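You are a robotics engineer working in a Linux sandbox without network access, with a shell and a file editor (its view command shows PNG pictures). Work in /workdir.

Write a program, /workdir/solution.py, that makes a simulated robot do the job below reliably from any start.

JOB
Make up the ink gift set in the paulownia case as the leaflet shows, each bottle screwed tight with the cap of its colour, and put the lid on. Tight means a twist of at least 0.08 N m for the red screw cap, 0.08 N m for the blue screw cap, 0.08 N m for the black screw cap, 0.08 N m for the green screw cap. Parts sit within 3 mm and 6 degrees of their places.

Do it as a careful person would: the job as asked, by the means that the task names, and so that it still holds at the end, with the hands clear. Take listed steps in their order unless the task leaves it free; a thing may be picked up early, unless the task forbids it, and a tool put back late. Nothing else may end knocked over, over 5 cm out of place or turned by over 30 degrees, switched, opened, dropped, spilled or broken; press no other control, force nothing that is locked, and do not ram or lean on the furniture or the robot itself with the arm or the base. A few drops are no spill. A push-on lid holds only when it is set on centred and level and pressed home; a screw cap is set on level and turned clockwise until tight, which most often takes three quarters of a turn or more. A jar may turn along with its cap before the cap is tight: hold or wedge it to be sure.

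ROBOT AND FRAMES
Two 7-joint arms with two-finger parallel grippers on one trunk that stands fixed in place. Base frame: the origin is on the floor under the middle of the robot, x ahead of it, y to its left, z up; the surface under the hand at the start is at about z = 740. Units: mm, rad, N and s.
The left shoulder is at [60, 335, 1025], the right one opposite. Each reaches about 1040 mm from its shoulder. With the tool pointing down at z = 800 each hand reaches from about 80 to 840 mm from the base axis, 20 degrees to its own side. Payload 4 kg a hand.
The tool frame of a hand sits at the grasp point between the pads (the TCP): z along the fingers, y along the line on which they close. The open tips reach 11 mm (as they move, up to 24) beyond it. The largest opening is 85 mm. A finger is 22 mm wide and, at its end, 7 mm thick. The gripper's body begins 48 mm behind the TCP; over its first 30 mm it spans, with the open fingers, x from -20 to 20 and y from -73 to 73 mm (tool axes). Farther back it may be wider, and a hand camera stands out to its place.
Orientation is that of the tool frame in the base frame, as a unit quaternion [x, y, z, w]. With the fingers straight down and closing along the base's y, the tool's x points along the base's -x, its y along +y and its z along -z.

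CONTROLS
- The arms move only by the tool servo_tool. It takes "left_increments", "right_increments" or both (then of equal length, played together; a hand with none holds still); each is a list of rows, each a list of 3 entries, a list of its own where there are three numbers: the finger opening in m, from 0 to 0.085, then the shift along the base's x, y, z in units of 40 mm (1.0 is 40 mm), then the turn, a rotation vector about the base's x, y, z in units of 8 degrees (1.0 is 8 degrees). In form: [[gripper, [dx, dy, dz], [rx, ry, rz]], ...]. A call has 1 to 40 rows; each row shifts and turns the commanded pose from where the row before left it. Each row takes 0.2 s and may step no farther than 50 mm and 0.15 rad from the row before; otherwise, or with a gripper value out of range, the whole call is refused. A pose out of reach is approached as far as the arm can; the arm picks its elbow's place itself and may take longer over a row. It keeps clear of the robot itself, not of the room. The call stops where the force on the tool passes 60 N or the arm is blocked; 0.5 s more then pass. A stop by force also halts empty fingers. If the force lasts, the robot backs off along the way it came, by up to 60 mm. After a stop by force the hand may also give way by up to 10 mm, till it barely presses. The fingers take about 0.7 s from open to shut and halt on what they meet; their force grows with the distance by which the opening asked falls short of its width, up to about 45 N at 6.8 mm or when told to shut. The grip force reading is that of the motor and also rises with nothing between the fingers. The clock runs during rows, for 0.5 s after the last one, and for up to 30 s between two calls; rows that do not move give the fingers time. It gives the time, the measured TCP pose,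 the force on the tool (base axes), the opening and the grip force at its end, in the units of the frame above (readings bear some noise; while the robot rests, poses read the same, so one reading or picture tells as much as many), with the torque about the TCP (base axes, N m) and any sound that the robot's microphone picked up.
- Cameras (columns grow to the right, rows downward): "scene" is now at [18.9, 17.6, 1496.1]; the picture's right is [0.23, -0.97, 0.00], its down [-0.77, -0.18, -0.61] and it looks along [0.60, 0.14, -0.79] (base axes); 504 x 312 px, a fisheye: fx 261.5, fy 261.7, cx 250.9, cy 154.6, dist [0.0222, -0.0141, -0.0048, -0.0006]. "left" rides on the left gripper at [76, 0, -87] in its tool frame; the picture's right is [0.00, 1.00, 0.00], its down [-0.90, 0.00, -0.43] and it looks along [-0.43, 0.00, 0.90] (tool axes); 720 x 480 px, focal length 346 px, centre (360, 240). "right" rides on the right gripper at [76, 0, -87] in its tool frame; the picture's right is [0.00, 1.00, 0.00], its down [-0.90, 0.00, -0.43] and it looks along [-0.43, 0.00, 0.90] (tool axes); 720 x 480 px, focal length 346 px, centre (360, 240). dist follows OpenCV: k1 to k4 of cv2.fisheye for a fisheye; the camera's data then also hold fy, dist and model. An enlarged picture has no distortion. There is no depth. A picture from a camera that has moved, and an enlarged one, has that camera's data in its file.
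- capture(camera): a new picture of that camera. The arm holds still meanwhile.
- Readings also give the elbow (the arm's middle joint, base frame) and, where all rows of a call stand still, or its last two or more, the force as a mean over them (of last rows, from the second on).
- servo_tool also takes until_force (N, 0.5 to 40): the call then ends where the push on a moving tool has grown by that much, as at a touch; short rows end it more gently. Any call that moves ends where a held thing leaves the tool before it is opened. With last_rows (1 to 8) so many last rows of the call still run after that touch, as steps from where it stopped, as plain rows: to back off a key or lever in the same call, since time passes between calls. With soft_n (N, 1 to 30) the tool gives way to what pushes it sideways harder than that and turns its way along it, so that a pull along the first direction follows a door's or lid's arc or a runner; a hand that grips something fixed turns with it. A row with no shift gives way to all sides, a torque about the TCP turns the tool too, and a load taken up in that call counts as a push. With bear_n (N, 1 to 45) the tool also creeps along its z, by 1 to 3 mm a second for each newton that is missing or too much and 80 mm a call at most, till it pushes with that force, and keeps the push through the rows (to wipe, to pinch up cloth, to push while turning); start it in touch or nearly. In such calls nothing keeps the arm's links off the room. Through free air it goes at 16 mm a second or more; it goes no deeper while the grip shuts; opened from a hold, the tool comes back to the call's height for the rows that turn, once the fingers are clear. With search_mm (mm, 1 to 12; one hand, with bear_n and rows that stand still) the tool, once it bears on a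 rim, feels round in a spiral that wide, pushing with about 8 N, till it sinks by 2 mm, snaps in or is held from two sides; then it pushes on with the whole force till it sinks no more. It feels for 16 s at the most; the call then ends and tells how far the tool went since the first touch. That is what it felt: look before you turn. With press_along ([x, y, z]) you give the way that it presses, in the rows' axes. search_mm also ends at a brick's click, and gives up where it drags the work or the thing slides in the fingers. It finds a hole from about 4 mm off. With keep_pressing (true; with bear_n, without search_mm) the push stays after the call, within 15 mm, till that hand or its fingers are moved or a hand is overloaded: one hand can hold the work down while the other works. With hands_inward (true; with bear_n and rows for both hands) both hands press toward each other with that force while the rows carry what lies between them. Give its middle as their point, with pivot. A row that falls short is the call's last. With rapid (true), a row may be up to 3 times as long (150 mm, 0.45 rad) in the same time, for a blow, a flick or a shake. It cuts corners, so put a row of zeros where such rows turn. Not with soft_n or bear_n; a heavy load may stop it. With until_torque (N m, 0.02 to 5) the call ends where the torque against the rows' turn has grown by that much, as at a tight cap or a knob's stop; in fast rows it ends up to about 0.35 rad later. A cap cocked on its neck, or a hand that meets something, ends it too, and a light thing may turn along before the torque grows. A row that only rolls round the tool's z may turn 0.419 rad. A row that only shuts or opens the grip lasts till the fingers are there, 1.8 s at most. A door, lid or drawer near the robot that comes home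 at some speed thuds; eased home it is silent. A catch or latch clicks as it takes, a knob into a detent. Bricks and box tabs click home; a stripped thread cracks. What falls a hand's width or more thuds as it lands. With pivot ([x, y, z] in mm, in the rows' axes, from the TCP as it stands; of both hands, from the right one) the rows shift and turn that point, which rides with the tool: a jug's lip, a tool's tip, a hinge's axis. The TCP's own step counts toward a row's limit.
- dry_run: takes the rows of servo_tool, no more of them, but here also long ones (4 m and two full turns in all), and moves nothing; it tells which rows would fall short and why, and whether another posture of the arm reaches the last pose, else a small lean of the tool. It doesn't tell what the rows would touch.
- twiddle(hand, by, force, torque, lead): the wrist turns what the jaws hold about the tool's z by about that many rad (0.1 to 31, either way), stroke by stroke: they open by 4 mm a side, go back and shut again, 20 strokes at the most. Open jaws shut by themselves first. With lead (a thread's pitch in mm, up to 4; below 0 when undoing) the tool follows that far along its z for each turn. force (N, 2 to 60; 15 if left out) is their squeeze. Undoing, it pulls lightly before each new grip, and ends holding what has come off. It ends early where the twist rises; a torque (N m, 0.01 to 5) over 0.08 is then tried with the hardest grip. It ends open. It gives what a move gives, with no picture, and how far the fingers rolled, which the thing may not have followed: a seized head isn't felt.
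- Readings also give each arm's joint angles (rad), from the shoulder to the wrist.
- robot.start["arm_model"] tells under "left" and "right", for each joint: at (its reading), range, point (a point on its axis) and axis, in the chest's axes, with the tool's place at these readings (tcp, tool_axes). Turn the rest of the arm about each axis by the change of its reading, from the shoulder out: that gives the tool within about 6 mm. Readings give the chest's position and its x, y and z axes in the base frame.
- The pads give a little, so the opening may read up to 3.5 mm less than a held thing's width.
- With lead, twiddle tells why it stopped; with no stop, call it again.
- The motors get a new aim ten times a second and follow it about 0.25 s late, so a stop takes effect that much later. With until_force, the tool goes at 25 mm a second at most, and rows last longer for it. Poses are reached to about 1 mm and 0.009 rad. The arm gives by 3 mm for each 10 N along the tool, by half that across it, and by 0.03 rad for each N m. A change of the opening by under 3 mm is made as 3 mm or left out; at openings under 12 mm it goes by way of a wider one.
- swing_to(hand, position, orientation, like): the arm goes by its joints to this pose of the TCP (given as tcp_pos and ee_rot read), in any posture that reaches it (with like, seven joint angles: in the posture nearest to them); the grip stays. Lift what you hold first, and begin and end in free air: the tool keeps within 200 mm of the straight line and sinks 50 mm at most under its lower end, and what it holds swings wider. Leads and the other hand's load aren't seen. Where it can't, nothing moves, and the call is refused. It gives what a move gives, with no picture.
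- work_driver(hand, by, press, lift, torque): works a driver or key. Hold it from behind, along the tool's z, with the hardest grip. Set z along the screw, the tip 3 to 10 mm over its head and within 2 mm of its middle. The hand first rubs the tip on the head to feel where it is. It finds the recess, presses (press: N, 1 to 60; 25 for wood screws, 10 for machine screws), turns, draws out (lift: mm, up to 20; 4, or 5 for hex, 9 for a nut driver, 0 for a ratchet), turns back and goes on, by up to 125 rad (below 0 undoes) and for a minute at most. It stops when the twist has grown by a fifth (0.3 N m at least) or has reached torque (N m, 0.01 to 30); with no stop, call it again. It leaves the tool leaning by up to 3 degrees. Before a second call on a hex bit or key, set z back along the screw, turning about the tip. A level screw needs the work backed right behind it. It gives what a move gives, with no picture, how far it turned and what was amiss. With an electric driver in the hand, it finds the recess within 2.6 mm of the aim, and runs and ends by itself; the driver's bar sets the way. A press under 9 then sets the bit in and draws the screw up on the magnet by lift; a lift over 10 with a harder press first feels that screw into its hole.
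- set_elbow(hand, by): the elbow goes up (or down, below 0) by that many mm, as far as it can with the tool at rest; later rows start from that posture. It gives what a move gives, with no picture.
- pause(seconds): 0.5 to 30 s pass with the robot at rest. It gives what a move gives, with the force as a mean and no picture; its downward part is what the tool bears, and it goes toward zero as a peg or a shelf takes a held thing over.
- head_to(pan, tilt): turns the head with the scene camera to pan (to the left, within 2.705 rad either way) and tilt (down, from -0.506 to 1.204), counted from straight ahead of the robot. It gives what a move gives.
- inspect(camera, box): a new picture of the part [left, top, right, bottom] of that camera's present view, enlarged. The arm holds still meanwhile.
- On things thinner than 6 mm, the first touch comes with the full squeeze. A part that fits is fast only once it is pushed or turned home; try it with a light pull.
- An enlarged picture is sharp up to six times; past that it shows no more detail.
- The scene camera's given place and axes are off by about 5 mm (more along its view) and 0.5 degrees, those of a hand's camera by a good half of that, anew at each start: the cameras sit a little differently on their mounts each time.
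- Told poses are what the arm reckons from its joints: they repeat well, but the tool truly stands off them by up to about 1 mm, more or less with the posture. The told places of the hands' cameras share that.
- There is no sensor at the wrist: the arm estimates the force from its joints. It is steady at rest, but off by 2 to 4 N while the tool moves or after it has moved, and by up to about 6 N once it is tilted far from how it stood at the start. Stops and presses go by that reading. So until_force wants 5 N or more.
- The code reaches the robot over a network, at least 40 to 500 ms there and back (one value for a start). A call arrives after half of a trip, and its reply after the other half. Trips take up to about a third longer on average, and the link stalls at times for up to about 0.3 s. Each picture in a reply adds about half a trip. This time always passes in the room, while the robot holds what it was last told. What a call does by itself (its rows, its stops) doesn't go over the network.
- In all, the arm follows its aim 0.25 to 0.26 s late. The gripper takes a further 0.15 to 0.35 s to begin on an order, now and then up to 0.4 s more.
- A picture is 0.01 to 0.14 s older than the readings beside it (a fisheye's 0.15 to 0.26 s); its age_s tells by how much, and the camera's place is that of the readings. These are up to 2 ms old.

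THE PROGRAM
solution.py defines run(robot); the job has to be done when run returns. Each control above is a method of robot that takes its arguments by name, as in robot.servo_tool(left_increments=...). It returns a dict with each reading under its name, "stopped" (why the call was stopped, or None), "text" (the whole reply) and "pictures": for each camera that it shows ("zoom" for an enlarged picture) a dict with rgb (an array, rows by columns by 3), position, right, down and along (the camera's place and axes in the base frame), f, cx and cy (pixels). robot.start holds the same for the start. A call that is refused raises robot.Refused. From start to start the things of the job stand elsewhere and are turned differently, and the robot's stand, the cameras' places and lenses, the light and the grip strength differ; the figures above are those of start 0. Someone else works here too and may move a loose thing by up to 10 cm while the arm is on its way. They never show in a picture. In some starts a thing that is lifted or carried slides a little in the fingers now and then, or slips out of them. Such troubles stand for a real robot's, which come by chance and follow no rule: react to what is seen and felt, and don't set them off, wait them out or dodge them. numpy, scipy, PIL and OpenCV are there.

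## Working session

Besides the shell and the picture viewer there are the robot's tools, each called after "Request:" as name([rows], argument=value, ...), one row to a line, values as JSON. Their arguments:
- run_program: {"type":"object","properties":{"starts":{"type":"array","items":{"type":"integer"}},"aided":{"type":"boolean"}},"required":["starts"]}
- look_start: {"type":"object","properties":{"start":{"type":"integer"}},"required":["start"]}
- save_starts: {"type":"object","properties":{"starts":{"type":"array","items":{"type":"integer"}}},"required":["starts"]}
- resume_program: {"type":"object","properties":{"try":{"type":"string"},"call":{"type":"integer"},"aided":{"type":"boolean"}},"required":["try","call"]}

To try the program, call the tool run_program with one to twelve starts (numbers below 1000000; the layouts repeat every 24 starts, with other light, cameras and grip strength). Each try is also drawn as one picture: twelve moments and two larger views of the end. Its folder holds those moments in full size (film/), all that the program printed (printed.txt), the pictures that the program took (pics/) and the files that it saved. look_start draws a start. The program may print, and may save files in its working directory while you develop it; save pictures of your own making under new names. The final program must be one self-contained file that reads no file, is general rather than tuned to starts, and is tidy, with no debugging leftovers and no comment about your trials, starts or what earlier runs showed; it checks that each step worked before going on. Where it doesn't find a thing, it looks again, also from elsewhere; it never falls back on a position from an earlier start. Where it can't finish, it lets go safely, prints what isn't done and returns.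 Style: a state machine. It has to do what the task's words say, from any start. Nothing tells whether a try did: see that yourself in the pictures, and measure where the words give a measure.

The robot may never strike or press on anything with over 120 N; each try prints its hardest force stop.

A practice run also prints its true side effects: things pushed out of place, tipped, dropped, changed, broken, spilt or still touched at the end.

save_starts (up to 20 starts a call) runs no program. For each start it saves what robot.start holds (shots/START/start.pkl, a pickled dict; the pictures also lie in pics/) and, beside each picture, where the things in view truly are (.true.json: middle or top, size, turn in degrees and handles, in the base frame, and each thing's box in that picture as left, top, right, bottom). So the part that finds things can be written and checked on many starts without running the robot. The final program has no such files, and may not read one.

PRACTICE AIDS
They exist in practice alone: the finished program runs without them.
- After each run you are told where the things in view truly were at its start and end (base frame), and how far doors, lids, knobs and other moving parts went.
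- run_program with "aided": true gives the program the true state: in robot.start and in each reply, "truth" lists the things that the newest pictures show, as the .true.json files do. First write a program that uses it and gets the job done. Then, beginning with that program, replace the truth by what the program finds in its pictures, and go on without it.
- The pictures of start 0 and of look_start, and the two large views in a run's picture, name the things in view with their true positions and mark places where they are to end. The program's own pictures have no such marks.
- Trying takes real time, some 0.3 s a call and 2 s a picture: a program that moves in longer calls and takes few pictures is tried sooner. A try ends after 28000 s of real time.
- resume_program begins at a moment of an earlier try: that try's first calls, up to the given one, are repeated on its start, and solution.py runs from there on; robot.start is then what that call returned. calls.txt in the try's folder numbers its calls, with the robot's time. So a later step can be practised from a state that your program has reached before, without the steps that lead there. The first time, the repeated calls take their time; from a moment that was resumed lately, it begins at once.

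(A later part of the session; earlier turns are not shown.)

```bash
cd /workdir; for r in 017 018 019 020 021 022 023 024; do n=$(ls -d runs/${r}_* 2>/dev/null | wc -l); echo "run $r: $n tries; drop-test: $(grep -l 'DROP' runs/${r}_*/log.txt 2>/dev/null | wc -l)"; for d in runs/${r}_*; do [ -f $d/log.txt ] && ! grep -q DROP $d/log.txt && awk -v d=$d '/^==/{s=$0} /SLIP/{print "   " d, s}' $d/log.txt; done; done
```

```text
run 017: 6 tries; drop-test: 0
run 018: 1 tries; drop-test: 0
run 019: 12 tries; drop-test: 0
   runs/019_start12 == RECOVER short divider 1 call 99 t 185
   runs/019_start22 == RECOVER pen bed call 269 t 457
   runs/019_start23 == RECOVER blue bottle call 338 t 552
   runs/019_start23 == RECOVER black bottle call 388 t 624
   runs/019_start23 == RECOVER green bottle call 437 t 693
run 020: 1 tries; drop-test: 0
run 021: 3 tries; drop-test: 0
   runs/021_start10 == PRESENT long divider call 73 t 138
   runs/021_start10 == PRESENT short divider 1 call 154 t 263
   runs/021_start15 == PRESENT long divider call 67 t 125
   runs/021_start15 == PRESENT short divider 1 call 185 t 323
   runs/021_start21 == PRESENT long divider call 65 t 121
   runs/021_start21 == PRESENT short divider 1 call 123 t 226
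run 022: 12 tries; drop-test: 0
   runs/022_start24 == PRESENT long divider call 69 t 138
   runs/022_start24 == PRESENT short divider 2 call 268 t 486
   runs/022_start24 == PRESENT short divider 4 call 417 t 757
   runs/022_start24 == PRESENT pen bed call 527 t 962
   runs/022_start24 == PRESENT pen call 592 t 1060
   runs/022_start24 == PRESENT red bottle call 622 t 1109
   runs/022_start24 == PRESENT blue bottle call 708 t 1253
   runs/022_start24 == PRESENT black bottle call 789 t 1393
   runs/022_start24 == PRESENT blue cap call 928 t 1654
   runs/022_start24 == STAGE blue cap call 968 t 1741
   runs/022_start24 == PRESENT cup call 1119 t 2033
   runs/022_start24 == STAGE lid call 1178 t 2127
   runs/022_start24 == GRASP lid call 1572 t 2633
   runs/022_start24 == FIND_CASE lid call 1693 t 2796
   runs/022_start25 == PRESENT long divider call 66 t 148
   runs/022_start25 == PRESENT short divider 2 call 260 t 555
   runs/022_start25 == PRESENT short divider 3 call 476 t 1014
   runs/022_start25 == PRESENT short divider 4 call 559 t 1177
   runs/022_start25 == PRESENT pen bed call 774 t 1639
   runs/022_start25 == PRESENT pen call 1413 t 2734
   runs/022_start25 == PRESENT red bottle call 1444 t 2796
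   runs/022_start25 == PRESENT blue cap call 2183 t 4248
   runs/022_start25 == PRESENT black cap call 2295 t 4493
   runs/022_start25 == PRESENT cup call 2728 t 5402
   runs/022_start25 == PRESENT lid call 2825 t 5606
   runs/022_start26 == PRESENT long divider call 64 t 124
   runs/022_start26 == PRESENT short divider 2 call 165 t 281
   runs/022_start26 == PRESENT short divider 3 call 227 t 385
   runs/022_start26 == PRESENT pen bed call 448 t 781
   runs/022_start26 == PRESENT red bottle call 513 t 915
   runs/022_start26 == PRESENT black cap call 724 t 1287
   runs/022_start26 == STAGE cup call 828 t 1493
   runs/022_start26 == PRESENT lid call 1270 t 2332
   runs/022_start27 == PRESENT long divider call 64 t 136
   runs/022_start27 == PRESENT pen bed call 208 t 462
   runs/022_start27 == PRESENT pen call 249 t 562
   runs/022_start27 == PRESENT red bottle call 281 t 625
   runs/022_start27 == PRESENT blue bottle call 351 t 754
   runs/022_start27 == PRESENT black bottle call 418 t 869
   runs/022_start27 == PRESENT blue cap call 589 t 1198
   runs/022_start27 == PRESENT cup call 692 t 1397
   runs/022_start27 == PRESENT lid call 829 t 1651
   runs/022_start28 == PRESENT long divider call 66 t 148
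   runs/022_start28 == PRESENT pen bed call 305 t 607
   runs/022_start28 == PRESENT cup call 691 t 1353
   runs/022_start28 == PRESENT lid call 749 t 1460
   runs/022_start29 == PRESENT long divider call 68 t 130
   runs/022_start29 == PRESENT short divider 3 call 229 t 390
   runs/022_start29 == PRESENT pen bed call 329 t 548
   runs/022_start29 == PRESENT pen call 396 t 651
   runs/022_start29 == PRESENT cup call 703 t 1150
   runs/022_start29 == STAGE lid call 810 t 1344
   runs/022_start30 == PRESENT long divider call 69 t 133
   runs/022_start30 == PRESENT short divider 1 call 160 t 282
   runs/022_start30 == PRESENT short divider 2 call 236 t 415
   runs/022_start30 == PRESENT pen bed call 430 t 746
   runs/022_start30 == PRESENT pen call 539 t 934
   runs/022_start30 == PRESENT blue bottle call 600 t 1022
   runs/022_start30 == PRESENT black bottle call 696 t 1192
   runs/022_start30 == PRESENT cup call 927 t 1609
   runs/022_start30 == STAGE lid call 986 t 1702
   runs/022_start31 == PRESENT long divider call 72 t 146
   runs/022_start31 == PRESENT short divider 1 call 146 t 259
   runs/022_start31 == PRESENT short divider 3 call 241 t 410
   runs/022_start31 == PRESENT pen bed call 343 t 578
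   runs/022_start31 == PRESENT pen call 413 t 686
   runs/022_start31 == PRESENT red bottle call 440 t 730
   runs/022_start31 == STAGE black bottle call 562 t 932
   runs/022_start31 == PRESENT blue cap call 707 t 1202
   runs/022_start31 == PRESENT black cap call 803 t 1387
   runs/022_start31 == PRESENT cup call 869 t 1503
   runs/022_start31 == PRESENT lid call 985 t 1717
   runs/022_start32 == PRESENT long divider call 70 t 142
   runs/022_start32 == PRESENT short divider 1 call 133 t 234
   runs/022_start32 == PRESENT short divider 2 call 341 t 620
   runs/022_start32 == PRESENT pen bed call 474 t 828
   runs/022_start32 == PRESENT pen call 563 t 975
   runs/022_start32 == PRESENT red bottle call 598 t 1035
   runs/022_start32 == PRESENT red cap call 761 t 1293
   runs/022_start32 == PRESENT cup call 973 t 1707
   runs/022_start32 == STAGE lid call 1034 t 1807
   runs/022_start32 == GRASP lid call 1049 t 1832
   runs/022_start33 == PRESENT long divider call 68 t 131
   runs/022_start33 == PRESENT short divider 1 call 167 t 304
   runs/022_start33 == PRESENT short divider 2 call 250 t 447
   runs/022_start33 == PRESENT short divider 4 call 387 t 675
   runs/022_start33 == PRESENT pen bed call 506 t 887
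   runs/022_start33 == PRESENT pen call 578 t 994
   runs/022_start33 == PRESENT red bottle call 605 t 1035
   runs/022_start33 == PRESENT black bottle call 734 t 1242
   runs/022_start33 == PRESENT red cap call 819 t 1378
   runs/022_start33 == STAGE cup call 1004 t 1714
   runs/022_start33 == PRESENT lid call 1164 t 2015
   runs/022_start34 == PRESENT long divider call 69 t 137
   runs/022_start34 == PRESENT pen bed call 306 t 505
   runs/022_start34 == PRESENT pen call 444 t 800
   runs/022_start34 == PRESENT red bottle call 470 t 837
   runs/022_start34 == PRESENT blue bottle call 544 t 957
   runs/022_start34 == PRESENT red cap call 697 t 1206
   runs/022_start34 == PRESENT blue cap call 765 t 1326
   runs/022_start34 == PRESENT black cap call 836 t 1451
   runs/022_start34 == PRESENT cup call 917 t 1635
   runs/022_start34 == STAGE lid call 997 t 1777
   runs/022_start35 == PRESENT long divider call 68 t 139
   runs/022_start35 == PRESENT short divider 1 call 135 t 241
   runs/022_start35 == PRESENT short divider 2 call 321 t 595
   runs/022_start35 == PRESENT short divider 3 call 540 t 1026
   runs/022_start35 == PRESENT short divider 4 call 603 t 1135
   runs/022_start35 == PRESENT pen bed call 727 t 1388
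   runs/022_start35 == PRESENT pen call 811 t 1533
   runs/022_start35 == STAGE black bottle call 940 t 1751
   runs/022_start35 == PRESENT red cap call 1007 t 1877
   runs/022_start35 == PRESENT blue cap call 1069 t 1990
   runs/022_start35 == PRESENT black cap call 1133 t 2109
   runs/022_start35 == PRESENT cup call 1200 t 2234
   runs/022_start35 == PRESENT lid call 1303 t 2431
run 023: 12 tries; drop-test: 0
   runs/023_start37 == PRESENT pen bed call 252 t 471
   runs/023_start39 == GRASP blue bottle call 412 t 799
   runs/023_start40 == GRASP short divider 1 call 101 t 213
   runs/023_start40 == PRESENT short divider 3 call 211 t 435
   runs/023_start40 == PRESENT short divider 4 call 314 t 659
   runs/023_start40 == GRASP black bottle call 585 t 1194
   runs/023_start41 == PRESENT pen bed call 255 t 496
   runs/023_start41 == GRASP lid call 1142 t 2223
   runs/023_start47 == PRESENT short divider 4 call 219 t 367
   runs/023_start47 == PRESENT lid call 1165 t 1960
run 024: 12 tries; drop-test: 0
   runs/024_start36 == PRESENT long divider call 72 t 140
   runs/024_start36 == PRESENT short divider 1 call 165 t 301
   runs/024_start36 == PRESENT pen bed call 341 t 580
   runs/024_start36 == PRESENT pen call 410 t 698
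   runs/024_start36 == STAGE red bottle call 516 t 884
   runs/024_start36 == PRESENT red cap call 749 t 1260
   runs/024_start36 == PRESENT black cap call 961 t 1647
   runs/024_start36 == PRESENT cup call 1118 t 1942
   runs/024_start37 == PRESENT short divider 2 call 140 t 267
   runs/024_start37 == PRESENT pen bed call 278 t 523
   runs/024_start37 == PRESENT pen call 345 t 652
   runs/024_start37 == PRESENT green bottle call 536 t 992
   runs/024_start37 == PRESENT red cap call 598 t 1114
   runs/024_start37 == PRESENT black cap call 839 t 1611
   runs/024_start37 == PRESENT cup call 1005 t 1941
   runs/024_start37 == PRESENT lid call 1065 t 2060
   runs/024_start38 == PRESENT long divider call 69 t 143
   runs/024_start38 == PRESENT pen bed call 291 t 508
   runs/024_start38 == GRASP pen bed call 307 t 532
   runs/024_start38 == PRESENT pen call 423 t 786
   runs/024_start39 == PRESENT long divider call 68 t 154
   runs/024_start39 == PRESENT short divider 1 call 170 t 363
   runs/024_start39 == PRESENT short divider 3 call 268 t 554
   runs/024_start39 == PRESENT short divider 4 call 354 t 731
   runs/024_start39 == PRESENT pen bed call 421 t 873
   runs/024_start39 == PRESENT pen call 487 t 1007
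   runs/024_start39 == PRESENT red cap call 794 t 1603
   runs/024_start39 == PRESENT black cap call 1023 t 2075
   runs/024_start39 == STAGE lid call 1221 t 2487
   runs/024_start40 == PRESENT long divider call 65 t 150
   runs/024_start40 == PRESENT short divider 2 call 164 t 337
   runs/024_start40 == ALIGN short divider 2 call 211 t 438
   runs/024_start40 == PRESENT pen bed call 432 t 887
   runs/024_start40 == PRESENT pen call 504 t 1033
   runs/024_start40 == PRESENT blue bottle call 610 t 1234
   runs/024_start40 == PRESENT black bottle call 692 t 1408
   runs/024_start40 == PRESENT green bottle call 814 t 1663
   runs/024_start40 == PRESENT red cap call 877 t 1793
   runs/024_start40 == PRESENT black cap call 1043 t 2145
   runs/024_start40 == PRESENT cup call 1209 t 2485
   runs/024_start40 == STAGE lid call 1268 t 2603
   runs/024_start41 == PRESENT long divider call 65 t 145
   runs/024_start41 == PRESENT short divider 4 call 298 t 616
   runs/024_start41 == PRESENT pen bed call 354 t 763
   runs/024_start41 == PRESENT pen call 635 t 1280
   runs/024_start41 == PRESENT blue bottle call 812 t 1643
   runs/024_start41 == PRESENT red cap call 975 t 1956
   runs/024_start41 == PRESENT black cap call 1147 t 2309
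   runs/024_start41 == STAGE cup call 1343 t 2734
   runs/024_start41 == PRESENT lid call 1406 t 2865
   runs/024_start42 == PRESENT long divider call 62 t 137
   runs/024_start42 == PRESENT pen bed call 268 t 533
   runs/024_start42 == PRESENT pen call 338 t 667
   runs/024_start42 == PRESENT green bottle call 617 t 1181
   runs/024_start42 == PRESENT red cap call 679 t 1304
   runs/024_start42 == STAGE cup call 1326 t 2601
   runs/024_start42 == PRESENT lid call 1439 t 2823
   runs/024_start43 == PRESENT short divider 2 call 144 t 250
   runs/024_start43 == PRESENT short divider 3 call 206 t 364
   runs/024_start43 == PRESENT pen bed call 310 t 549
   runs/024_start43 == PRESENT pen call 416 t 743
   runs/024_start43 == STAGE blue bottle call 586 t 1064
   runs/024_start43 == PRESENT black bottle call 664 t 1212
   runs/024_start43 == PRESENT red cap call 844 t 1551
   runs/024_start43 == PRESENT black cap call 1086 t 1999
   runs/024_start43 == PRESENT cup call 1320 t 2434
   runs/024_start43 == PRESENT lid call 1428 t 2642
   runs/024_start44 == PRESENT long divider call 65 t 142
   runs/024_start44 == GRASP long divider call 82 t 174
   runs/024_start44 == PRESENT short divider 1 call 322 t 592
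   runs/024_start44 == PRESENT short divider 2 call 387 t 722
   runs/024_start44 == PRESENT short divider 3 call 452 t 848
   runs/024_start44 == PRESENT pen bed call 558 t 1054
   runs/024_start44 == INSERT pen bed call 592 t 1124
   runs/024_start44 == PRESENT pen call 698 t 1368
   runs/024_start44 == PRESENT blue bottle call 1163 t 2300
   runs/024_start44 == PRESENT black cap call 1500 t 2980
   runs/024_start44 == PRESENT cup call 1667 t 3314
   runs/024_start44 == PRESENT lid call 1727 t 3435
   runs/024_start45 == PRESENT short divider 3 call 177 t 312
   runs/024_start45 == PRESENT red cap call 554 t 956
   runs/024_start45 == PRESENT black cap call 742 t 1333
   runs/024_start45 == PRESENT cup call 903 t 1643
   runs/024_start46 == PRESENT short divider 1 call 102 t 184
   runs/024_start46 == PRESENT pen bed call 293 t 501
   runs/024_start46 == PRESENT pen call 358 t 609
   runs/024_start46 == PRESENT green bottle call 534 t 902
   runs/024_start46 == PRESENT black cap call 754 t 1291
   runs/024_start46 == PRESENT cup call 982 t 1701
   runs/024_start46 == STAGE lid call 1042 t 1807
   runs/024_start47 == PRESENT long divider call 66 t 133
   runs/024_start47 == PRESENT long divider call 90 t 186
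   runs/024_start47 == PRESENT short divider 1 call 186 t 348
   runs/024_start47 == PRESENT short divider 2 call 248 t 459
   runs/024_start47 == PRESENT short divider 4 call 344 t 618
   runs/024_start47 == PRESENT pen bed call 432 t 777
   runs/024_start47 == PRESENT pen call 502 t 898
   runs/024_start47 == PRESENT red bottle call 624 t 1129
   runs/024_start47 == PRESENT green bottle call 807 t 1431
   runs/024_start47 == PRESENT black cap call 1013 t 1788
   runs/024_start47 == STAGE cup call 1427 t 2565
   runs/024_start47 == PRESENT lid call 1541 t 2783
```

```bash
cd /workdir && sed -n 300,346p src/70_job.py; cat src/50_hand.py
```

```text
            free = hand.play(self.helix(min(0.6, hand.room_clockwise() - 0.1)), until_torque=TWIST)
            slid = level - hand.pose[2, 3] > 1.3
            signs = 2 if slid else 0 if free else signs + 1
            trace("turn", free, level - hand.pose[2, 3], hand, signs)
        self.tight = self.tight + 1 if signs == 2 else 0
        self.bear(0)
        return State.RELEASE

    def brace(self):
        """One hand, leaning out of the other's way, holds the case down by a far corner."""
        worker = self.hands[int(self.part.place[0, 3] > 0)] if self.part.place[0, 3] else self.hand
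        holder = worker.other
        corner = self.scene.case.pose @ upright(-118 * holder.side, 44, RIM, (1 - holder.side) * np.pi / 2)
        tool = corner @ DOWN @ frame(rotvec=(0, -35 * DEG, 0)) @ frame((-11, 0, -finger_reach(0)))
        self.hand, holder.grip = worker, 0.0
        holder.follow(holder.route(shifted(tool, 25 * UP), TABLE + 130))
        holder.move_exactly(shifted(tool, 5 * UP))
        holder.move(shifted(tool, -6 * UP + holder.inward(tool[:3, 3])), pace=4)
        holder.play([holder.aim] * 5, bear_n=14, press_along=[0, 0, -1], keep_pressing=True)
        trace("note", "braced", holder.pose[:3, 3] - tool[:3, 3], holder.force)
        self.holder = holder
        if abs(holder.pose[2, 3] - tool[2, 3]) > 5:
            self.use(worker)
        return State.CHECK

    def regrip(self):
        """Winds the wrist back and takes the cap anew."""
        yaw = np.pi if self.tight else self.hand.wound_back(pointing_down(self.part.position, 0))
        return State.SCREW if self.take_cap(yaw) else State.EXAMINE

    def unscrew(self):
        """Takes off a cap that has jammed before it was down."""
        hand = self.hand
        if not self.take_cap(hand.wound_back(pointing_down(self.part.position, 0)) - 340 * DEG):
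            return State.CHECK
        hand.play(self.helix(-330 * DEG))
        hand.move(shifted(hand.aim, 25 * UP), pace=5)
        self.tight = 0
        self.use(hand)
        return State.STAGE

    # ------------------------------------------------------------ states: mishaps and the end

    def search(self):
        """Looks for the part all over the table with the head: on its foot, or lying anyhow."""
        print(f"The {self.part.name} isn't seen where it was expected.")
        self.use(None)
# ---------------------------------------------------------------- the arms

DOWN = frame(rotvec=(0, np.pi, 0))
WRIST = np.array([0.0, 0.0, -309.4])
UPPER_ARM, FOREARM, REACH = 420.8, 314.4, 722.0
ELBOW_PLAY = 0.35
STROKE = 346 * DEG
PARK = np.array([340.0, 480.0, 1040.0])
ROW_SHIFT, ROW_TURN, CALL_ROWS = 44.0, 0.14, 40


def pointing_down(position, yaw):
    """A tool pose with the fingers down; at yaw 0 the camera is on the robot's side."""
    return upright(*position, yaw) @ DOWN


def heading(tool):
    return yaw_of(tool @ DOWN)


def lean_of(tool):
    """The rotation vector that leans the tool out of the vertical."""
    return rotvec_of(tool @ inverse(pointing_down((0, 0, 0), heading(tool))))


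def between(start, end, share):
    pose = frame(rotvec=share * rotvec_of(end @ inverse(start))) @ start
    pose[:3, 3] = start[:3, 3] + share * (end[:3, 3] - start[:3, 3])
    return pose


def paced(poses, pace, turn=ROW_TURN):
    """One pose for each row along a path, starting and ending gently."""
    costs = [max(norm(b[:3, 3] - a[:3, 3]) / pace, norm(rotvec_of(b @ inverse(a))) / turn, 1e-6)
             for a, b in zip(poses, poses[1:])]
    marks = np.r_[0, np.cumsum(costs)]
    ease = 0.35 if pace > 12 else 1.0
    for count in itertools.count(1):
        rank = np.minimum(np.arange(count), np.arange(count)[::-1])
        steps = np.minimum(1.0, ease * (rank + 1))
        if steps.sum() >= marks[-1]:
            break
    spots = np.interp(np.cumsum(steps) / steps.sum() * marks[-1], marks, np.arange(len(poses)))
    legs = np.minimum(spots.astype(int), len(poses) - 2)
    return [between(poses[leg], poses[leg + 1], spot - leg) for leg, spot in zip(legs, spots)]


class Slip(Exception):
    """What the hand held has left the fingers."""


class Blocked(Exception):
    """A move through what should be free air was stopped."""


class CaseMoved(Exception):
    """The case isn't where it was."""


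class Hand:
    """One arm with its gripper and camera."""

    def __init__(self, robot, name):
        self.robot, self.name = robot, name
        self.side = 1 if name == "left" else -1
        self.shoulder = np.array([60.0, 335.0 * self.side, 1025.0])
        self.camera_error = np.eye(4)
        self.read(robot.start)
        self.aim, self.grip, self.width = self.pose.copy(), 85.0, 0.0
        self.loaded = self.parked = False
        self.other = None

    def read(self, reply):
        turn = Rotation.from_quat(reply[self.name + "_ee_rot"]).as_rotvec()
        self.pose = frame(reply[self.name + "_tcp_pos"], turn)
        self.opening = reply[self.name + "_opening"]
        self.joints = reply[self.name + "_joint angles"]
        self.elbow = np.array(reply[self.name + "_elbow"])

    def solids(self):
        """The hand, the forearm and the upper arm as (shape, pose)."""
        solids = [(hand_shape(self.opening), self.pose)]
        for end in (carry(self.pose, WRIST), self.shoulder):
            turn = Rotation.align_vectors([end - self.elbow], [UP])[0].as_rotvec()
            solids.append((Shape().cylinder(65, (-60, norm(end - self.elbow) + 50)), frame(self.elbow, turn)))
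        return solids

    def overreach(self, tool):
        """By how much the wrist would lie beyond the stretched arm."""
        return norm(carry(tool, WRIST) - self.shoulder) - REACH

    def inward(self, point):
        return unit((self.shoulder - point) * (1, 1, 0))

    def pulled_in(self, tool):
        """The pose, moved toward the shoulder as far as the reach demands."""
        for _ in range(4):
            tool = shifted(tool, self.inward(carry(tool, WRIST)) * max(0.0, self.overreach(tool)))
        return tool

    def bearing(self, tool):
        away = -self.inward(carry(tool, WRIST))
        return np.arctan2(away[1], away[0])

    def posture(self, tool):
        """The joint angles that reach the pose with the elbow on top."""
        away, bearing = carry(tool, WRIST) - self.shoulder, self.bearing(tool)
        elbow = np.arccos(np.clip((away @ away - UPPER_ARM ** 2 - FOREARM ** 2) / (2 * UPPER_ARM * FOREARM), -1, 1))
        lean = np.arccos(unit(away)[2]) - np.angle(UPPER_ARM + FOREARM * np.exp(1j * elbow))
        forearm = upright(0, 0, 0, bearing) @ frame(rotvec=(0, lean + elbow, 0))
        roll, bend, spin = Rotation.from_rotvec(rotvec_of(inverse(forearm) @ tool @ HALF_TURN)).as_euler("ZYZ")
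        return np.array([-self.side * bearing, lean, 0, elbow, self.side * roll, bend, self.side * spin])

    def wound_heading(self, tool, last_joint):
        """The tool's heading, counted on from the side that the wrist is wound to."""
        expected = self.bearing(tool) + self.side * (np.pi - last_joint)
        return expected + wrap(heading(tool) - expected)

    def wound_back(self, tool):
        """The heading from which the hand can turn clockwise the farthest, as seen from above."""
        return self.bearing(tool) + self.side * np.pi + STROKE / 2

    def room_clockwise(self):
        return self.wound_heading(self.aim, self.joints[6]) - self.wound_back(self.aim) + STROKE

    def take_in(self, reply):
        """Reads the reply to a move. Tells whether the move ran to its end."""
        stopped = reply["stopped"] or "stopped in row" in reply["text"]
        for hand in (self, self.other):
            hand.read(reply)
            if stopped:
                hand.aim = hand.pose.copy()
        if self.loaded and ("left the tool" in reply["text"] or self.opening < self.grip + 1.2):
            self.loaded = False
            raise Slip
        return not stopped

    def play(self, poses, **options):
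        """Runs through the poses, a row for each. Tells whether all rows were run."""
        for first in range(0, len(poses), CALL_ROWS):
            rows = []
            for pose in poses[first:first + CALL_ROWS]:
                shift = np.round(pose[:3, 3] - self.aim[:3, 3], 1)
                turn = rotvec_of(pose @ inverse(self.aim))
                rows.append([self.grip / 1000, (shift / 40).tolist(), (turn / (8 * DEG)).tolist()])
                self.aim = frame(self.aim[:3, 3] + shift, rotvec_of(pose))
            reply = self.robot.servo_tool(**{self.name + "_increments": rows}, **options)
            trace("play", self, len(rows), options, reply)
            if not self.take_in(reply):
                return False
        return True

    def swing(self, goal, last_joint=None):
        """Goes to the goal by the joints, and ends with the elbow on top."""
        like = self.posture(goal)
        if last_joint is not None:
            like[6] = np.clip(last_joint + wrap(like[6] - last_joint), -STROKE / 2, STROKE / 2)
        reply = self.robot.swing_to(hand=self.name, position=goal[:3, 3].tolist(), like=like.tolist(),
                                    orientation=Rotation.from_rotvec(rotvec_of(goal)).as_quat().tolist())
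        trace("swing", self, reply)
        self.aim, self.parked = goal, False
        if not self.take_in(reply):
            raise Blocked

    def move(self, *poses, pace=ROW_SHIFT, rest=0, **options):
        path = paced([self.aim, *poses], pace)
        return self.play(path + path[-1:] * rest, **options)

    def move_exactly(self, goal, pace=12):
        """Moves through free air and corrects what is left of the error."""
        self.move(goal, pace=pace, rest=2)
        for _ in range(2):
            shift, turn = self.pose[:3, 3] - goal[:3, 3], rotvec_of(self.pose @ inverse(goal))
            shift, turn = shift * (np.abs(shift) > 0.7), turn * (np.abs(turn) > 0.35 * DEG)
            if shift.any() or turn.any():
                self.aim = shifted(turned(goal, turn, goal[:3, 3]), shift)
                self.move(goal, pace=pace, rest=2)

    def make_up_error(self):
        """Lets the next move make up for how far the tool is sideways off its aim."""
        self.aim = shifted(self.pose, (self.aim[2, 3] - self.pose[2, 3]) * UP)

    def look(self):
        hiders = [(gripper_shape(self.opening), self.pose), *self.other.solids()[:0 if self.other.parked else 1]]
        return View(self.robot.capture(camera=self.name)["pictures"][self.name], self.camera_error, hiders)

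    def close_on(self, width):
        """Shuts the fingers. Tells whether they hold a thing of that width."""
        self.width, self.grip = width, max(0.0, width - 7)
        self.play([self.aim])
        self.loaded = -3.5 < self.opening - width < 2.5
        return self.loaded

    def let_go(self, opening, retreat=25):
        self.grip, self.loaded = min(opening, 85.0), False
        self.play([self.aim])
        self.move(self.aim @ frame((0, 0, -retreat)), pace=12)

    def route(self, goal, height):
        """Up to the height, across with the wrist kept within its range, and down to the goal."""
        yaws = self.wound_heading(self.aim, self.joints[6]), self.wound_heading(goal, self.posture(goal)[6])
        ends = [np.r_[pose[:2, 3], max(height, pose[2, 3])] for pose in (self.aim, goal)]
        leans = lean_of(self.aim), lean_of(goal)
        poses = []
        for share in np.linspace(0, 1, 25):
            place, yaw, lean = (a + share * (b - a) for a, b in (ends, yaws, leans))
            poses.append(self.pulled_in(turned(pointing_down(place, yaw), lean, place)))
        return [*poses, goal]

    def follow(self, route, pace=ROW_SHIFT):
        """Runs a route in legs. The elbow wanders as the wrist turns or leans, and is brought back on top."""
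        self.parked = False
        winding = np.ptp(np.unwrap([heading(pose) - self.bearing(pose) for pose in route]))
        leaning = max(norm(lean_of(pose)) for pose in route)
        legs = np.array_split(route[:-1], 1 + int(winding / (95 * DEG) + 2.5 * leaning ** 2))
        for leg in legs:
            through = self.move(*leg, pace=pace)
            if not through:
                break
            self.raise_elbow()
        if not (through and self.move(*route[-2:], pace=pace, rest=1)):
            self.move(shifted(self.aim, 25 * UP), pace=12)
            self.raise_elbow()
            raise Blocked

    def raise_elbow(self):
        if abs(self.joints[2]) > ELBOW_PLAY:
            with contextlib.suppress(self.robot.Refused):
                self.swing(self.pulled_in(shifted(self.aim, 50 * self.joints[2] ** 2 * UP)), self.joints[6])

    def park(self):
        if not self.parked:
            goal = pointing_down(PARK * (1, self.side, 1), self.side * 90 * DEG)
            self.follow(self.route(goal, TABLE + 150))
            self.parked = True


class Head:
    """The head with the scene camera."""

    EYE = np.array([20.0, 0.0, 1495.0])
    FOCAL, CENTRE = 261.0, np.array([252, 156])

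    def __init__(self, robot, hands):
        self.robot, self.hands = robot, hands
        self.camera_error = np.eye(4)

    def look(self, point, span):
        """An enlarged picture that is about `span` wide at the point."""
        away = point - self.EYE
        self.robot.head_to(pan=float(np.arctan2(away[1], away[0])),
                           tilt=float(min(np.arctan2(-away[2], norm(away[:2])), 1.2)))
        half = int(np.clip(self.FOCAL * np.arctan(span / 2 / norm(away)), 42, 150))
        box = np.r_[self.CENTRE - half, self.CENTRE + half].tolist()
        picture = self.robot.inspect(camera="scene", box=box)["pictures"]["zoom"]
        return View(picture, self.camera_error, [solid for hand in self.hands for solid in hand.solids()])
```

```bash
cd /workdir && cat src/60_plan.py; cat dev/x_drop.py
```

```text
# ---------------------------------------------------------------- planning

CARRY_HEIGHT = TABLE + 72
MEETING_HEIGHT = TABLE + 170
STAGING = (430.0, 0.0)
PINCH = 6.0
FINGER_ROOM = 16.0
FALLEN = 35 * DEG
LEANS = sorted(grid(spread(24, 3), spread(14, 1)) * DEG, key=lambda lean: norm(lean * (1, 4)))


@dataclasses.dataclass
class Grasp:
    hand: Hand
    tool: np.ndarray      # the tool as the fingers close
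    hold: np.ndarray      # the thing in the tool frame once it is lifted
    width: float          # between the pads
    depth: float          # how far the thing reaches in between the fingers
    direct: bool = False  # whether the thing can go into the case without a new grip
    room: float = FINGER_ROOM  # by how much the fingers open wider than the thing


def clearance(shape, pose, things):
    """The gap between a shape and the nearest of the things."""
    if not things:
        return np.inf
    corners = carry(pose, shape.hull())
    edges = np.vstack([carry(thing.pose, np.vstack([thing.shape.points, thing.shape.hull()])) for thing in things])
    return min(shape.distance(carry(inverse(pose), edges)).min(),
               *(thing.shape.distance(carry(inverse(thing.pose), corners)).min() for thing in things))


def leaned_into_reach(hand, tool, about):
    """The pose, leaned about a point toward the shoulder until the arm reaches it."""
    axis = np.cross(UP, hand.inward(about))
    for degrees in range(0, 42, 2):
        pose = turned(tool, axis * degrees * DEG, about)
        if hand.overreach(pose) <= 0:
            break
    return hand.pulled_in(pose)


def viewpoint(hand, point, yaw, height=175.0):
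    """A tool pose from which the camera sees the point clear of the fingers."""
    tool = pointing_down((*point[:2], TABLE + height), yaw) @ frame((20, 0, 0))
    return leaned_into_reach(hand, tool, point)


def usual_grip(kind, spot, yaw, pitch=0.0, roll=0.0):
    """The tool in the frame of a thing as it takes it from above, and the thing in the tool once lifted."""
    pinch = pointing_down((spot, 0, kind.tips + PINCH + 11 * (abs(pitch) + abs(roll))), yaw)
    pitched = frame(rotvec=(0, pitch, 0)) @ frame((0, 0, PINCH - finger_reach(kind.width)))
    return pinch @ frame(rotvec=(roll, 0, 0)) @ pitched, inverse(pinch @ pitched)


def usual_places(kind):
    return itertools.product(kind.spots, np.arange(0, 360, 180 if kind.sides == 2 else 15) * DEG)


def reaches_place(hand, thing, hold, case):
    return hand.overreach(shifted(case @ thing.place, (thing.kind.entry + 8) * UP) @ inverse(hold)) <= 0


def grasps_at(hand, thing, spot, yaw, case):
    """The grasp with the least lean that the hand reaches; for a long thing also one that reaches its place."""
    kind, grasps = thing.kind, []
    for pitch, roll in LEANS:
        tool, hold = usual_grip(kind, spot, yaw, pitch, roll)
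        short_by = hand.overreach(shifted(thing.pose @ tool, 20 * UP))
        if short_by > 130 and not (pitch or roll):
            break
        if short_by > 0:
            continue
        reaches = reaches_place(hand, thing, hold, case)
        if reaches or not grasps:
            steady = kind.width < 15 or bool(grasps) or not (pitch or roll)
            grasps.append(Grasp(hand, thing.pose @ tool, hold, kind.width, kind.depth(), reaches and steady))
        if reaches or kind not in (LONG_DIVIDER, BED, PEN, LID):
            break
    return grasps


def grasps_across(hand, thing, waist):
    """Grasps from above at a waist of a thing that has fallen over."""
    hull, middle = thing.shape.hull(), carry(thing.pose, waist)
    height = middle[2] - carry(thing.pose, hull)[:, 2].min()
    yaws = np.arange(0, 360, 90 if thing.kind.sides else 10) * DEG
    axes = [*np.c_[np.cos(yaws), np.sin(yaws), 0 * yaws], *([UP, -UP] if thing.kind.sides == 2 else [])]
    for axis, pitch in itertools.product(axes, spread(24, 6) * DEG):
        width, across = np.ptp(hull @ axis), thing.pose[:3, :3] @ axis
        if width > 60 or abs(across[2]) > np.sin(FALLEN):
            continue
        across[2] *= abs(across[2]) > 0.15
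        turn = axes_from(across, -UP) @ frame(rotvec=(0, pitch, 0))
        bite = min(PINCH, height - 1 - np.abs(turn[2, :2]) @ (11, width / 2 + 15))
        tool = frame(middle) @ turn @ frame((0, 0, bite - finger_reach(width)))
        if bite > -2 and hand.overreach(shifted(tool, 20 * UP)) <= 0:
            hold = inverse(tool) @ thing.pose
            squaring = np.cross(hold[:3, :3] @ axis, (0, 1, 0))
            yield Grasp(hand, tool, turned(hold, squaring, carry(hold, waist)), width, bite + min(height, 30))


def plan_grasp(scene, hands, thing):
    """The grasp that keeps clear of the neighbours, leans least and needs no second grip."""
    kind, fallen = thing.kind, tilt_of(thing.pose) > FALLEN
    neighbours = scene.others(thing, thing.stand, scene.rack if kind in DIVIDERS and not fallen else None)
    usual = (grasp for hand in hands for spot, yaw in usual_places(kind) if not fallen
             for grasp in grasps_at(hand, thing, spot, yaw, scene.case.pose))
    makeshift = (grasp for hand in hands for waist in kind.waists for grasp in grasps_across(hand, thing, waist))

    def gap(grasp, room=FINGER_ROOM):
        return clearance(hand_shape(grasp.width + room), grasp.tool, neighbours)

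    def cost(grasp):
        roll, pitch, _ = lean_of(grasp.tool) @ grasp.tool[:3, :3] / DEG
        *_, elbow, _, bend, last_joint = grasp.hand.posture(grasp.tool)
        return (max(0.0, 12 - gap(grasp)) ** 2 / 8 + abs(grasp.hold[0, 3]) / 50
                + abs(pitch) / 4 + abs(roll) + (0 if grasp.direct else 30 if kind.width < 10 else 7)
                + grasp.hand.overreach(grasp.tool) / 100 + 50 * (elbow > 2.6 or bend > 2)
                + abs(last_joint - (0 if kind.sides == 2 else 2.4)) / 10 + (abs(last_joint) > 2.9))

    for grasps in (usual, makeshift):
        for grasp, room in itertools.product(sorted(grasps, key=cost), (FINGER_ROOM, FINGER_ROOM / 2)):
            if gap(grasp, room) > room / 4 - 2 and (not fallen or any(second_grips(kind, grasp.hold, grasp.width))):
                return dataclasses.replace(grasp, room=room)
    return None


def plan_nudge(scene, hands, thing):
    """A push with shut fingers that brings a hemmed-in thing out into the open, as (hand, tool, shift)."""
    relief, fingers = Relief(scene.solids(thing)), gripper_shape(2).filling(8) * (1.15, 1, 1)
    middle = carry(thing.pose, thing.shape.middle())
    body = carry(thing.pose, thing.shape.filling(5)) - middle
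    level = max(body[:, 2].min(), TABLE - middle[2]) + 2 + finger_reach(0)
    plans = []
    for yaw, aside in grid(yaw_of(thing.pose) + np.arange(0, 360, 5) * DEG, (0, -8, 8)):
        pushing = upright(*middle, yaw)
        ahead, across, _ = (body @ pushing[:3, :3]).T
        behind = ahead[np.abs(across - aside) < 14].min(initial=0) - 16
        tool = pushing @ pointing_down((behind, aside, level), np.pi / 2)
        shifts = np.arange(0, 170, 5)[:, None] * pushing[:3, 0]
        gaps = relief.gaps(np.vstack([carry(tool, fingers), middle + body / 3]) + shifts[:, None]).min(1)
        for hand, shift in itertools.product(hands, shifts[np.minimum.accumulate(gaps) > 0][6:]):
            if max(hand.overreach(shifted(tool, 50 * UP + end)) for end in (0, shift)) <= 0:
                merit = min(relief.room(middle + shift), 55) - norm(shift) / 10 - abs(aside) / 4
                plans.append((merit - norm(middle + shift - (*STAGING, TABLE)) / 20, hand, tool, shift))
    return max(plans, key=lambda plan: plan[0], default=[None] * 4)[1:]


def second_grips(kind, held, width):
    """The usual grips for which a hand that holds the thing so leaves room, as (merit, hold)."""
    in_the_way, shape = hand_shape(width + 8).filling(8), hand_shape(kind.width + FINGER_ROOM)
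    for (spot, yaw), shallower in itertools.product(usual_places(kind), (0, 4, 8)):
        hold = frame((0, 0, shallower)) @ usual_grip(kind, spot, yaw)[1]
        gap = shape.distance(carry(hold @ inverse(held), in_the_way)).min()
        if gap > 1.8:
            yield min(gap, 8) - 2 * shallower, hold


def plan_handover(scene, giver, thing, held):
    """Where one hand offers a thing that it holds anyhow, and how the other takes it in the usual grip."""
    kind, taker, giving = thing.kind, giver.other, inverse(held)
    meeting = np.r_[free_spot(scene, thing, np.eye(4))[:2, 3].clip((420, -60), (500, 60)), MEETING_HEIGHT]
    plans = []
    for merit, hold in second_grips(kind, held, giver.width):
        taking = inverse(hold)
        both_hands = giving[:3] + taking[:3]
        level = axes_from(giver.side * (taking - giving)[:3, 2], 0.05 * giving[:3, 0] - both_hands[:, 2])
        pose = frame(meeting) @ inverse(level)
        direct = kind in DIVIDERS and merit > 0 and reaches_place(taker, thing, hold, scene.case.pose)
        plans.append((merit - abs(taker.posture(pose @ taking)[6]) / 10, pose @ giving,
                      Grasp(taker, pose @ taking, hold, kind.width, kind.depth(), direct)))
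    return max(plans, key=lambda plan: plan[0], default=[None] * 3)[1:]


def free_spot(scene, thing, turn):
    """A pose on the bare table, within easy reach of both hands, to set a thing down turned so."""
    turn = frame(rotvec=rotvec_of(turn))
    level = TABLE - carry(turn, thing.shape.hull())[:, 2].min()
    poses = [shifted(turn, place) for place in grid(range(290, 480, 20), spread(200, 20), [level])]
    return max(poses, key=lambda pose: min(clearance(thing.shape, pose, scene.others(thing)), 50)
               - norm(pose[:2, 3] - STAGING) / 20)


def bent_routes(scene, hand, route, thing, hold):
    """Yields the route bent sideways, the best first: short, and over bare table in case a held thing falls."""
    *poses, goal = route
    share = np.linspace(0, 1, len(poses))
    bends = grid(*[spread(300, 100)] * 4).reshape(-1, 2, 2)
    shifts = 3 * np.c_[share * (1 - share) ** 2, share ** 2 * (1 - share)] @ bends
    paths = np.array(poses)[:, :2, 3] + shifts
    risks = 5.0 * ((paths[..., 0] < 300) | (np.abs(paths[..., 1]) > 540) | (norm(paths - hand.shoulder[:2]) > 710))
    if hold is not None:
        length, width, _ = np.ptp(thing.shape.hull(), axis=0)
        spine = grid(spread(max(length - width, 0) / 2, 50), [0], [0])
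        under = np.array([carry(pose @ hold, spine)[:, :2] for pose in poses]) + shifts[:, :, None]
        clutter = np.vstack([carry(other.pose, other.shape.filling(15)) for other in scene.others(thing)])
        gaps = cKDTree(clutter[:, :2]).query(under, distance_upper_bound=100)[0].min(2) - width / 2
        risks += np.clip(1 - gaps / 30, 0, 1)
    costs = (norm(np.diff(paths, axis=1)) * (1 + 2.5 * (risks[:, 1:] + risks[:, :-1]))).sum(1)
    costs += norm(bends).sum(1) / 20
    for nearer in (-600, 200, 400, 600):
        best = np.where(bends[:, :, 0].sum(1) <= -nearer, costs, np.inf).argmin()
        yield [hand.pulled_in(shifted(pose, (*shift, 0))) for pose, shift in zip(poses, shifts[best])] + [goal]



# practice only: opens the fingers on the way, to stand in for a slip
_follow0 = Hand.follow; _dropped = collections.Counter()
def _follow1(hand, route, pace=ROW_SHIFT):
    job = _S.get('job')
    if 'rng' not in _S: _S['rng'] = np.random.default_rng(int(abs(hand.robot.start['left_tcp_pos'][0]) * 10) + SEED)
    rng = _S['rng']
    if not (hand.loaded and not _dropped[job.part.name]): return _follow0(hand, route, pace)
    _dropped[job.part.name] += 1
    if rng.random() >= CHANCE(job.part.name): return _follow0(hand, route, pace)
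    up = len(paced([hand.aim, route[0]], pace)) - 1
    poses = paced([hand.aim, *route[:-1]], pace); poses += poses[-1:] * 3
    k = min(int(rng.integers(max(up - 1, 0), len(poses) - 4)), 36); rows = []
    for i, pose in enumerate(poses[:k + 3]):
        shift = np.round(pose[:3, 3] - hand.aim[:3, 3], 1); turn = rotvec_of(pose @ inverse(hand.aim))
        rows.append([(hand.grip if i < k else hand.width + 9) / 1000, (shift / 40).tolist(), (turn / (8 * DEG)).tolist()])
        hand.aim = frame(hand.aim[:3, 3] + shift, rotvec_of(pose))
    hand.loaded = False; hand.grip = hand.width + 9
    r = hand.robot.servo_tool(**{hand.name + '_increments': rows}); hand.take_in(r); trace('text', r)
    raise Slip
Hand.follow = _follow1
_skipped = set()
def _choose(job):
    job.visits.clear(); job.tight = 0
    job.part = next((p for p in job.scene.parts if not p.packed and p.name not in _skipped and WANT(p.name)), None)
    return State.FIND if job.part else State.FINISH
Job.choose = _choose
def _skip(job):
    _say('   SKIPPED'); _skipped.add(job.part.name)
    if job.hold is not None: job.set_down()
    return State.CHOOSE
_finish0, _search0, _examine0 = Job.finish, Job.search, Job.examine
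Job.finish = lambda job: _skip(job) if job.part else _finish0(job)
Job.search = lambda job: _skip(job) if job.visits[State.SEARCH] > 1 or job.part.kind is PEN and not PENOK else _search0(job)
Job.examine = lambda job: _skip(job) if job.visits[State.EXAMINE] > 4 else _examine0(job)
Job.sweep = _skip
SEED = 1; PENOK = True
```

```bash
cd /workdir && grep -n -i "truth" dev/debug.py; cat dev/ed.py; cat dev/build.sh; grep -n "def glint_fit" -A32 src/35_colours.py
```

```text
7:_S = dict(n=0, calls=0, clock=0, truth=None)
20:def _truth(pose, shape):
21:    if not _S['truth']: return ''
23:    t = min(_S['truth'], key=lambda t: norm(np.array(t['centre']) - c))
31:    _pk.dump(dict(tag=tag, name=name, views=[(v.call, v.pose, _plain(v.hiders)) for v in vs], guess=guess, pose=pose, others=_plain(others), pivot=pivot, truth=_S['truth']), _dumpf); _dumpf.flush()
46:    elif tag == 'locate': _say('   locate', a[0].name, *['%.2f/%.2f %s' % (f[1], f[2], _fmt(f[3][:2, 3])) for f in a[1][:2]], _truth(a[1][0][3], a[0].shape) if a[1] else '')
48:        th, v, g, p, s, o = a; _say('   refine', inverse(g) @ p, float(s), _truth(p, th.shape), _draw('refine', v, th.shape, p, o))
50:        job, vs = a; hv = job.head.look(job.part.position, 400); trace('truth')
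51:        _pk.dump(dict(tag='examine', name=job.part.name, views=[(v.call, v.pose, _plain(v.hiders)) for v in [*vs, hv]], guess=job.part.pose, pose=job.part.pose, others=_plain(job.scene.solids(job.part)), things=[(t.pose, t.packed) for t in job.scene.things], pivot=None, truth=_S['truth']), _dumpf); _dumpf.flush()
54:        if s > 0.5: _say('   examine', float(m), float(s), int(w), p[:3, 3], 'tilt %.0f' % (tilt_of(p) / DEG), _truth(p, th.shape), _draw('examine', vs[-1], th.shape, p, o))
60:        _say('   ' + tag, inverse(pads) @ p @ inverse(g) @ pads, float(s), _truth(p, part.shape), [_draw(tag, v, part.shape, p, o) for v in vs][0])
70:    elif tag == 'truth':
72:        for t in _S['truth'] or []:
73:            if all(k in t['name'] for k in key): _say('   TRUTH', t['name'], t['centre'], t['yaw'], t.get('tilt'))
89:            if r.get('truth'): _S['truth'] = r['truth'] if isinstance(r['truth'], list) else r['truth'].get('things')
def sub(f,a,b):
    s=open(f).read(); assert a in s,(f,a); open(f,'w').write(s.replace(a,b))
def cut(f,a,b,new):
    s=open(f).read(); i=s.index(a); j=s.index(b,i) if b else len(s); open(f,'w').write(s[:i]+new+s[j:])
G,T,V,C,M,S,H,P,J,D='src/10_geometry.py','src/20_things.py','src/30_seeing.py','src/35_colours.py','src/37_marks.py','src/40_scene.py','src/50_hand.py','src/60_plan.py','src/70_job.py','dev/debug.py'
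#!/bin/bash
# build.sh [extra files]: development build with trace hook
cd /workdir; cat src/*.py dev/debug.py "$@" > solution.py; python3 -m py_compile solution.py
252:def glint_fit(view, pose, play):
253-    """Lays the glass pen's glints and its pale outline on the picture. Gives the pose and how well the glints fit."""
254-    step = 0.5
255-    along, across = np.meshgrid(spread(90, step), spread(8, step))
256-    body = np.abs(across) <= np.interp(along, (-79, -78, 17, 34, 44, 61, 80, 81), (-1, 2, 4, 5, 3.5, 4, 1, -1))
257-    glinting = body & (abs(along - 31) > 14)
258-    patterns = [np.float32(mask / mask.sum() - ~mask / (~mask).sum()) for mask in (glinting, body)]
259-    shifts = spread(round(play[0]), step), spread(round(play[1]), step)
260-    strip = np.meshgrid(spread(90 + shifts[0][-1], step), spread(8 + shifts[1][-1], step), [PEN_AXIS])
261-    results = []
262-    for yaw in spread(play[5], 0.6 * DEG):
263-        trial = pose @ upright(0, 0, 0, yaw)
264-        points = carry(trial, np.concatenate(strip, -1))
265-        light = tones(view.sample(view.project(points)))[..., 2]
266-        shown = view.shows(points.reshape(-1, 3)).reshape(light.shape)
267-        merits = []
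268-        for pattern, span in zip(patterns, ((1, 9), (25, 1))):
269-            bright = np.clip(cv2.morphologyEx(light, cv2.MORPH_TOPHAT, np.ones(span)) / 0.13, 0, 1) ** 2
270-            bright = cv2.blur(np.float32(np.where(shown, bright - 0.12, 0)), (9, 1))
271-            merits.append(cv2.matchTemplate(bright, pattern, cv2.TM_CCORR))
272-        _, merit, _, (x, y) = cv2.minMaxLoc(sum(merits))
273-        results.append((merit, trial @ frame((shifts[0][x], shifts[1][y], 0)), float(merits[0][y, x])))
274-    return max(results, key=lambda result: result[0])[1:]
275-
276-
```

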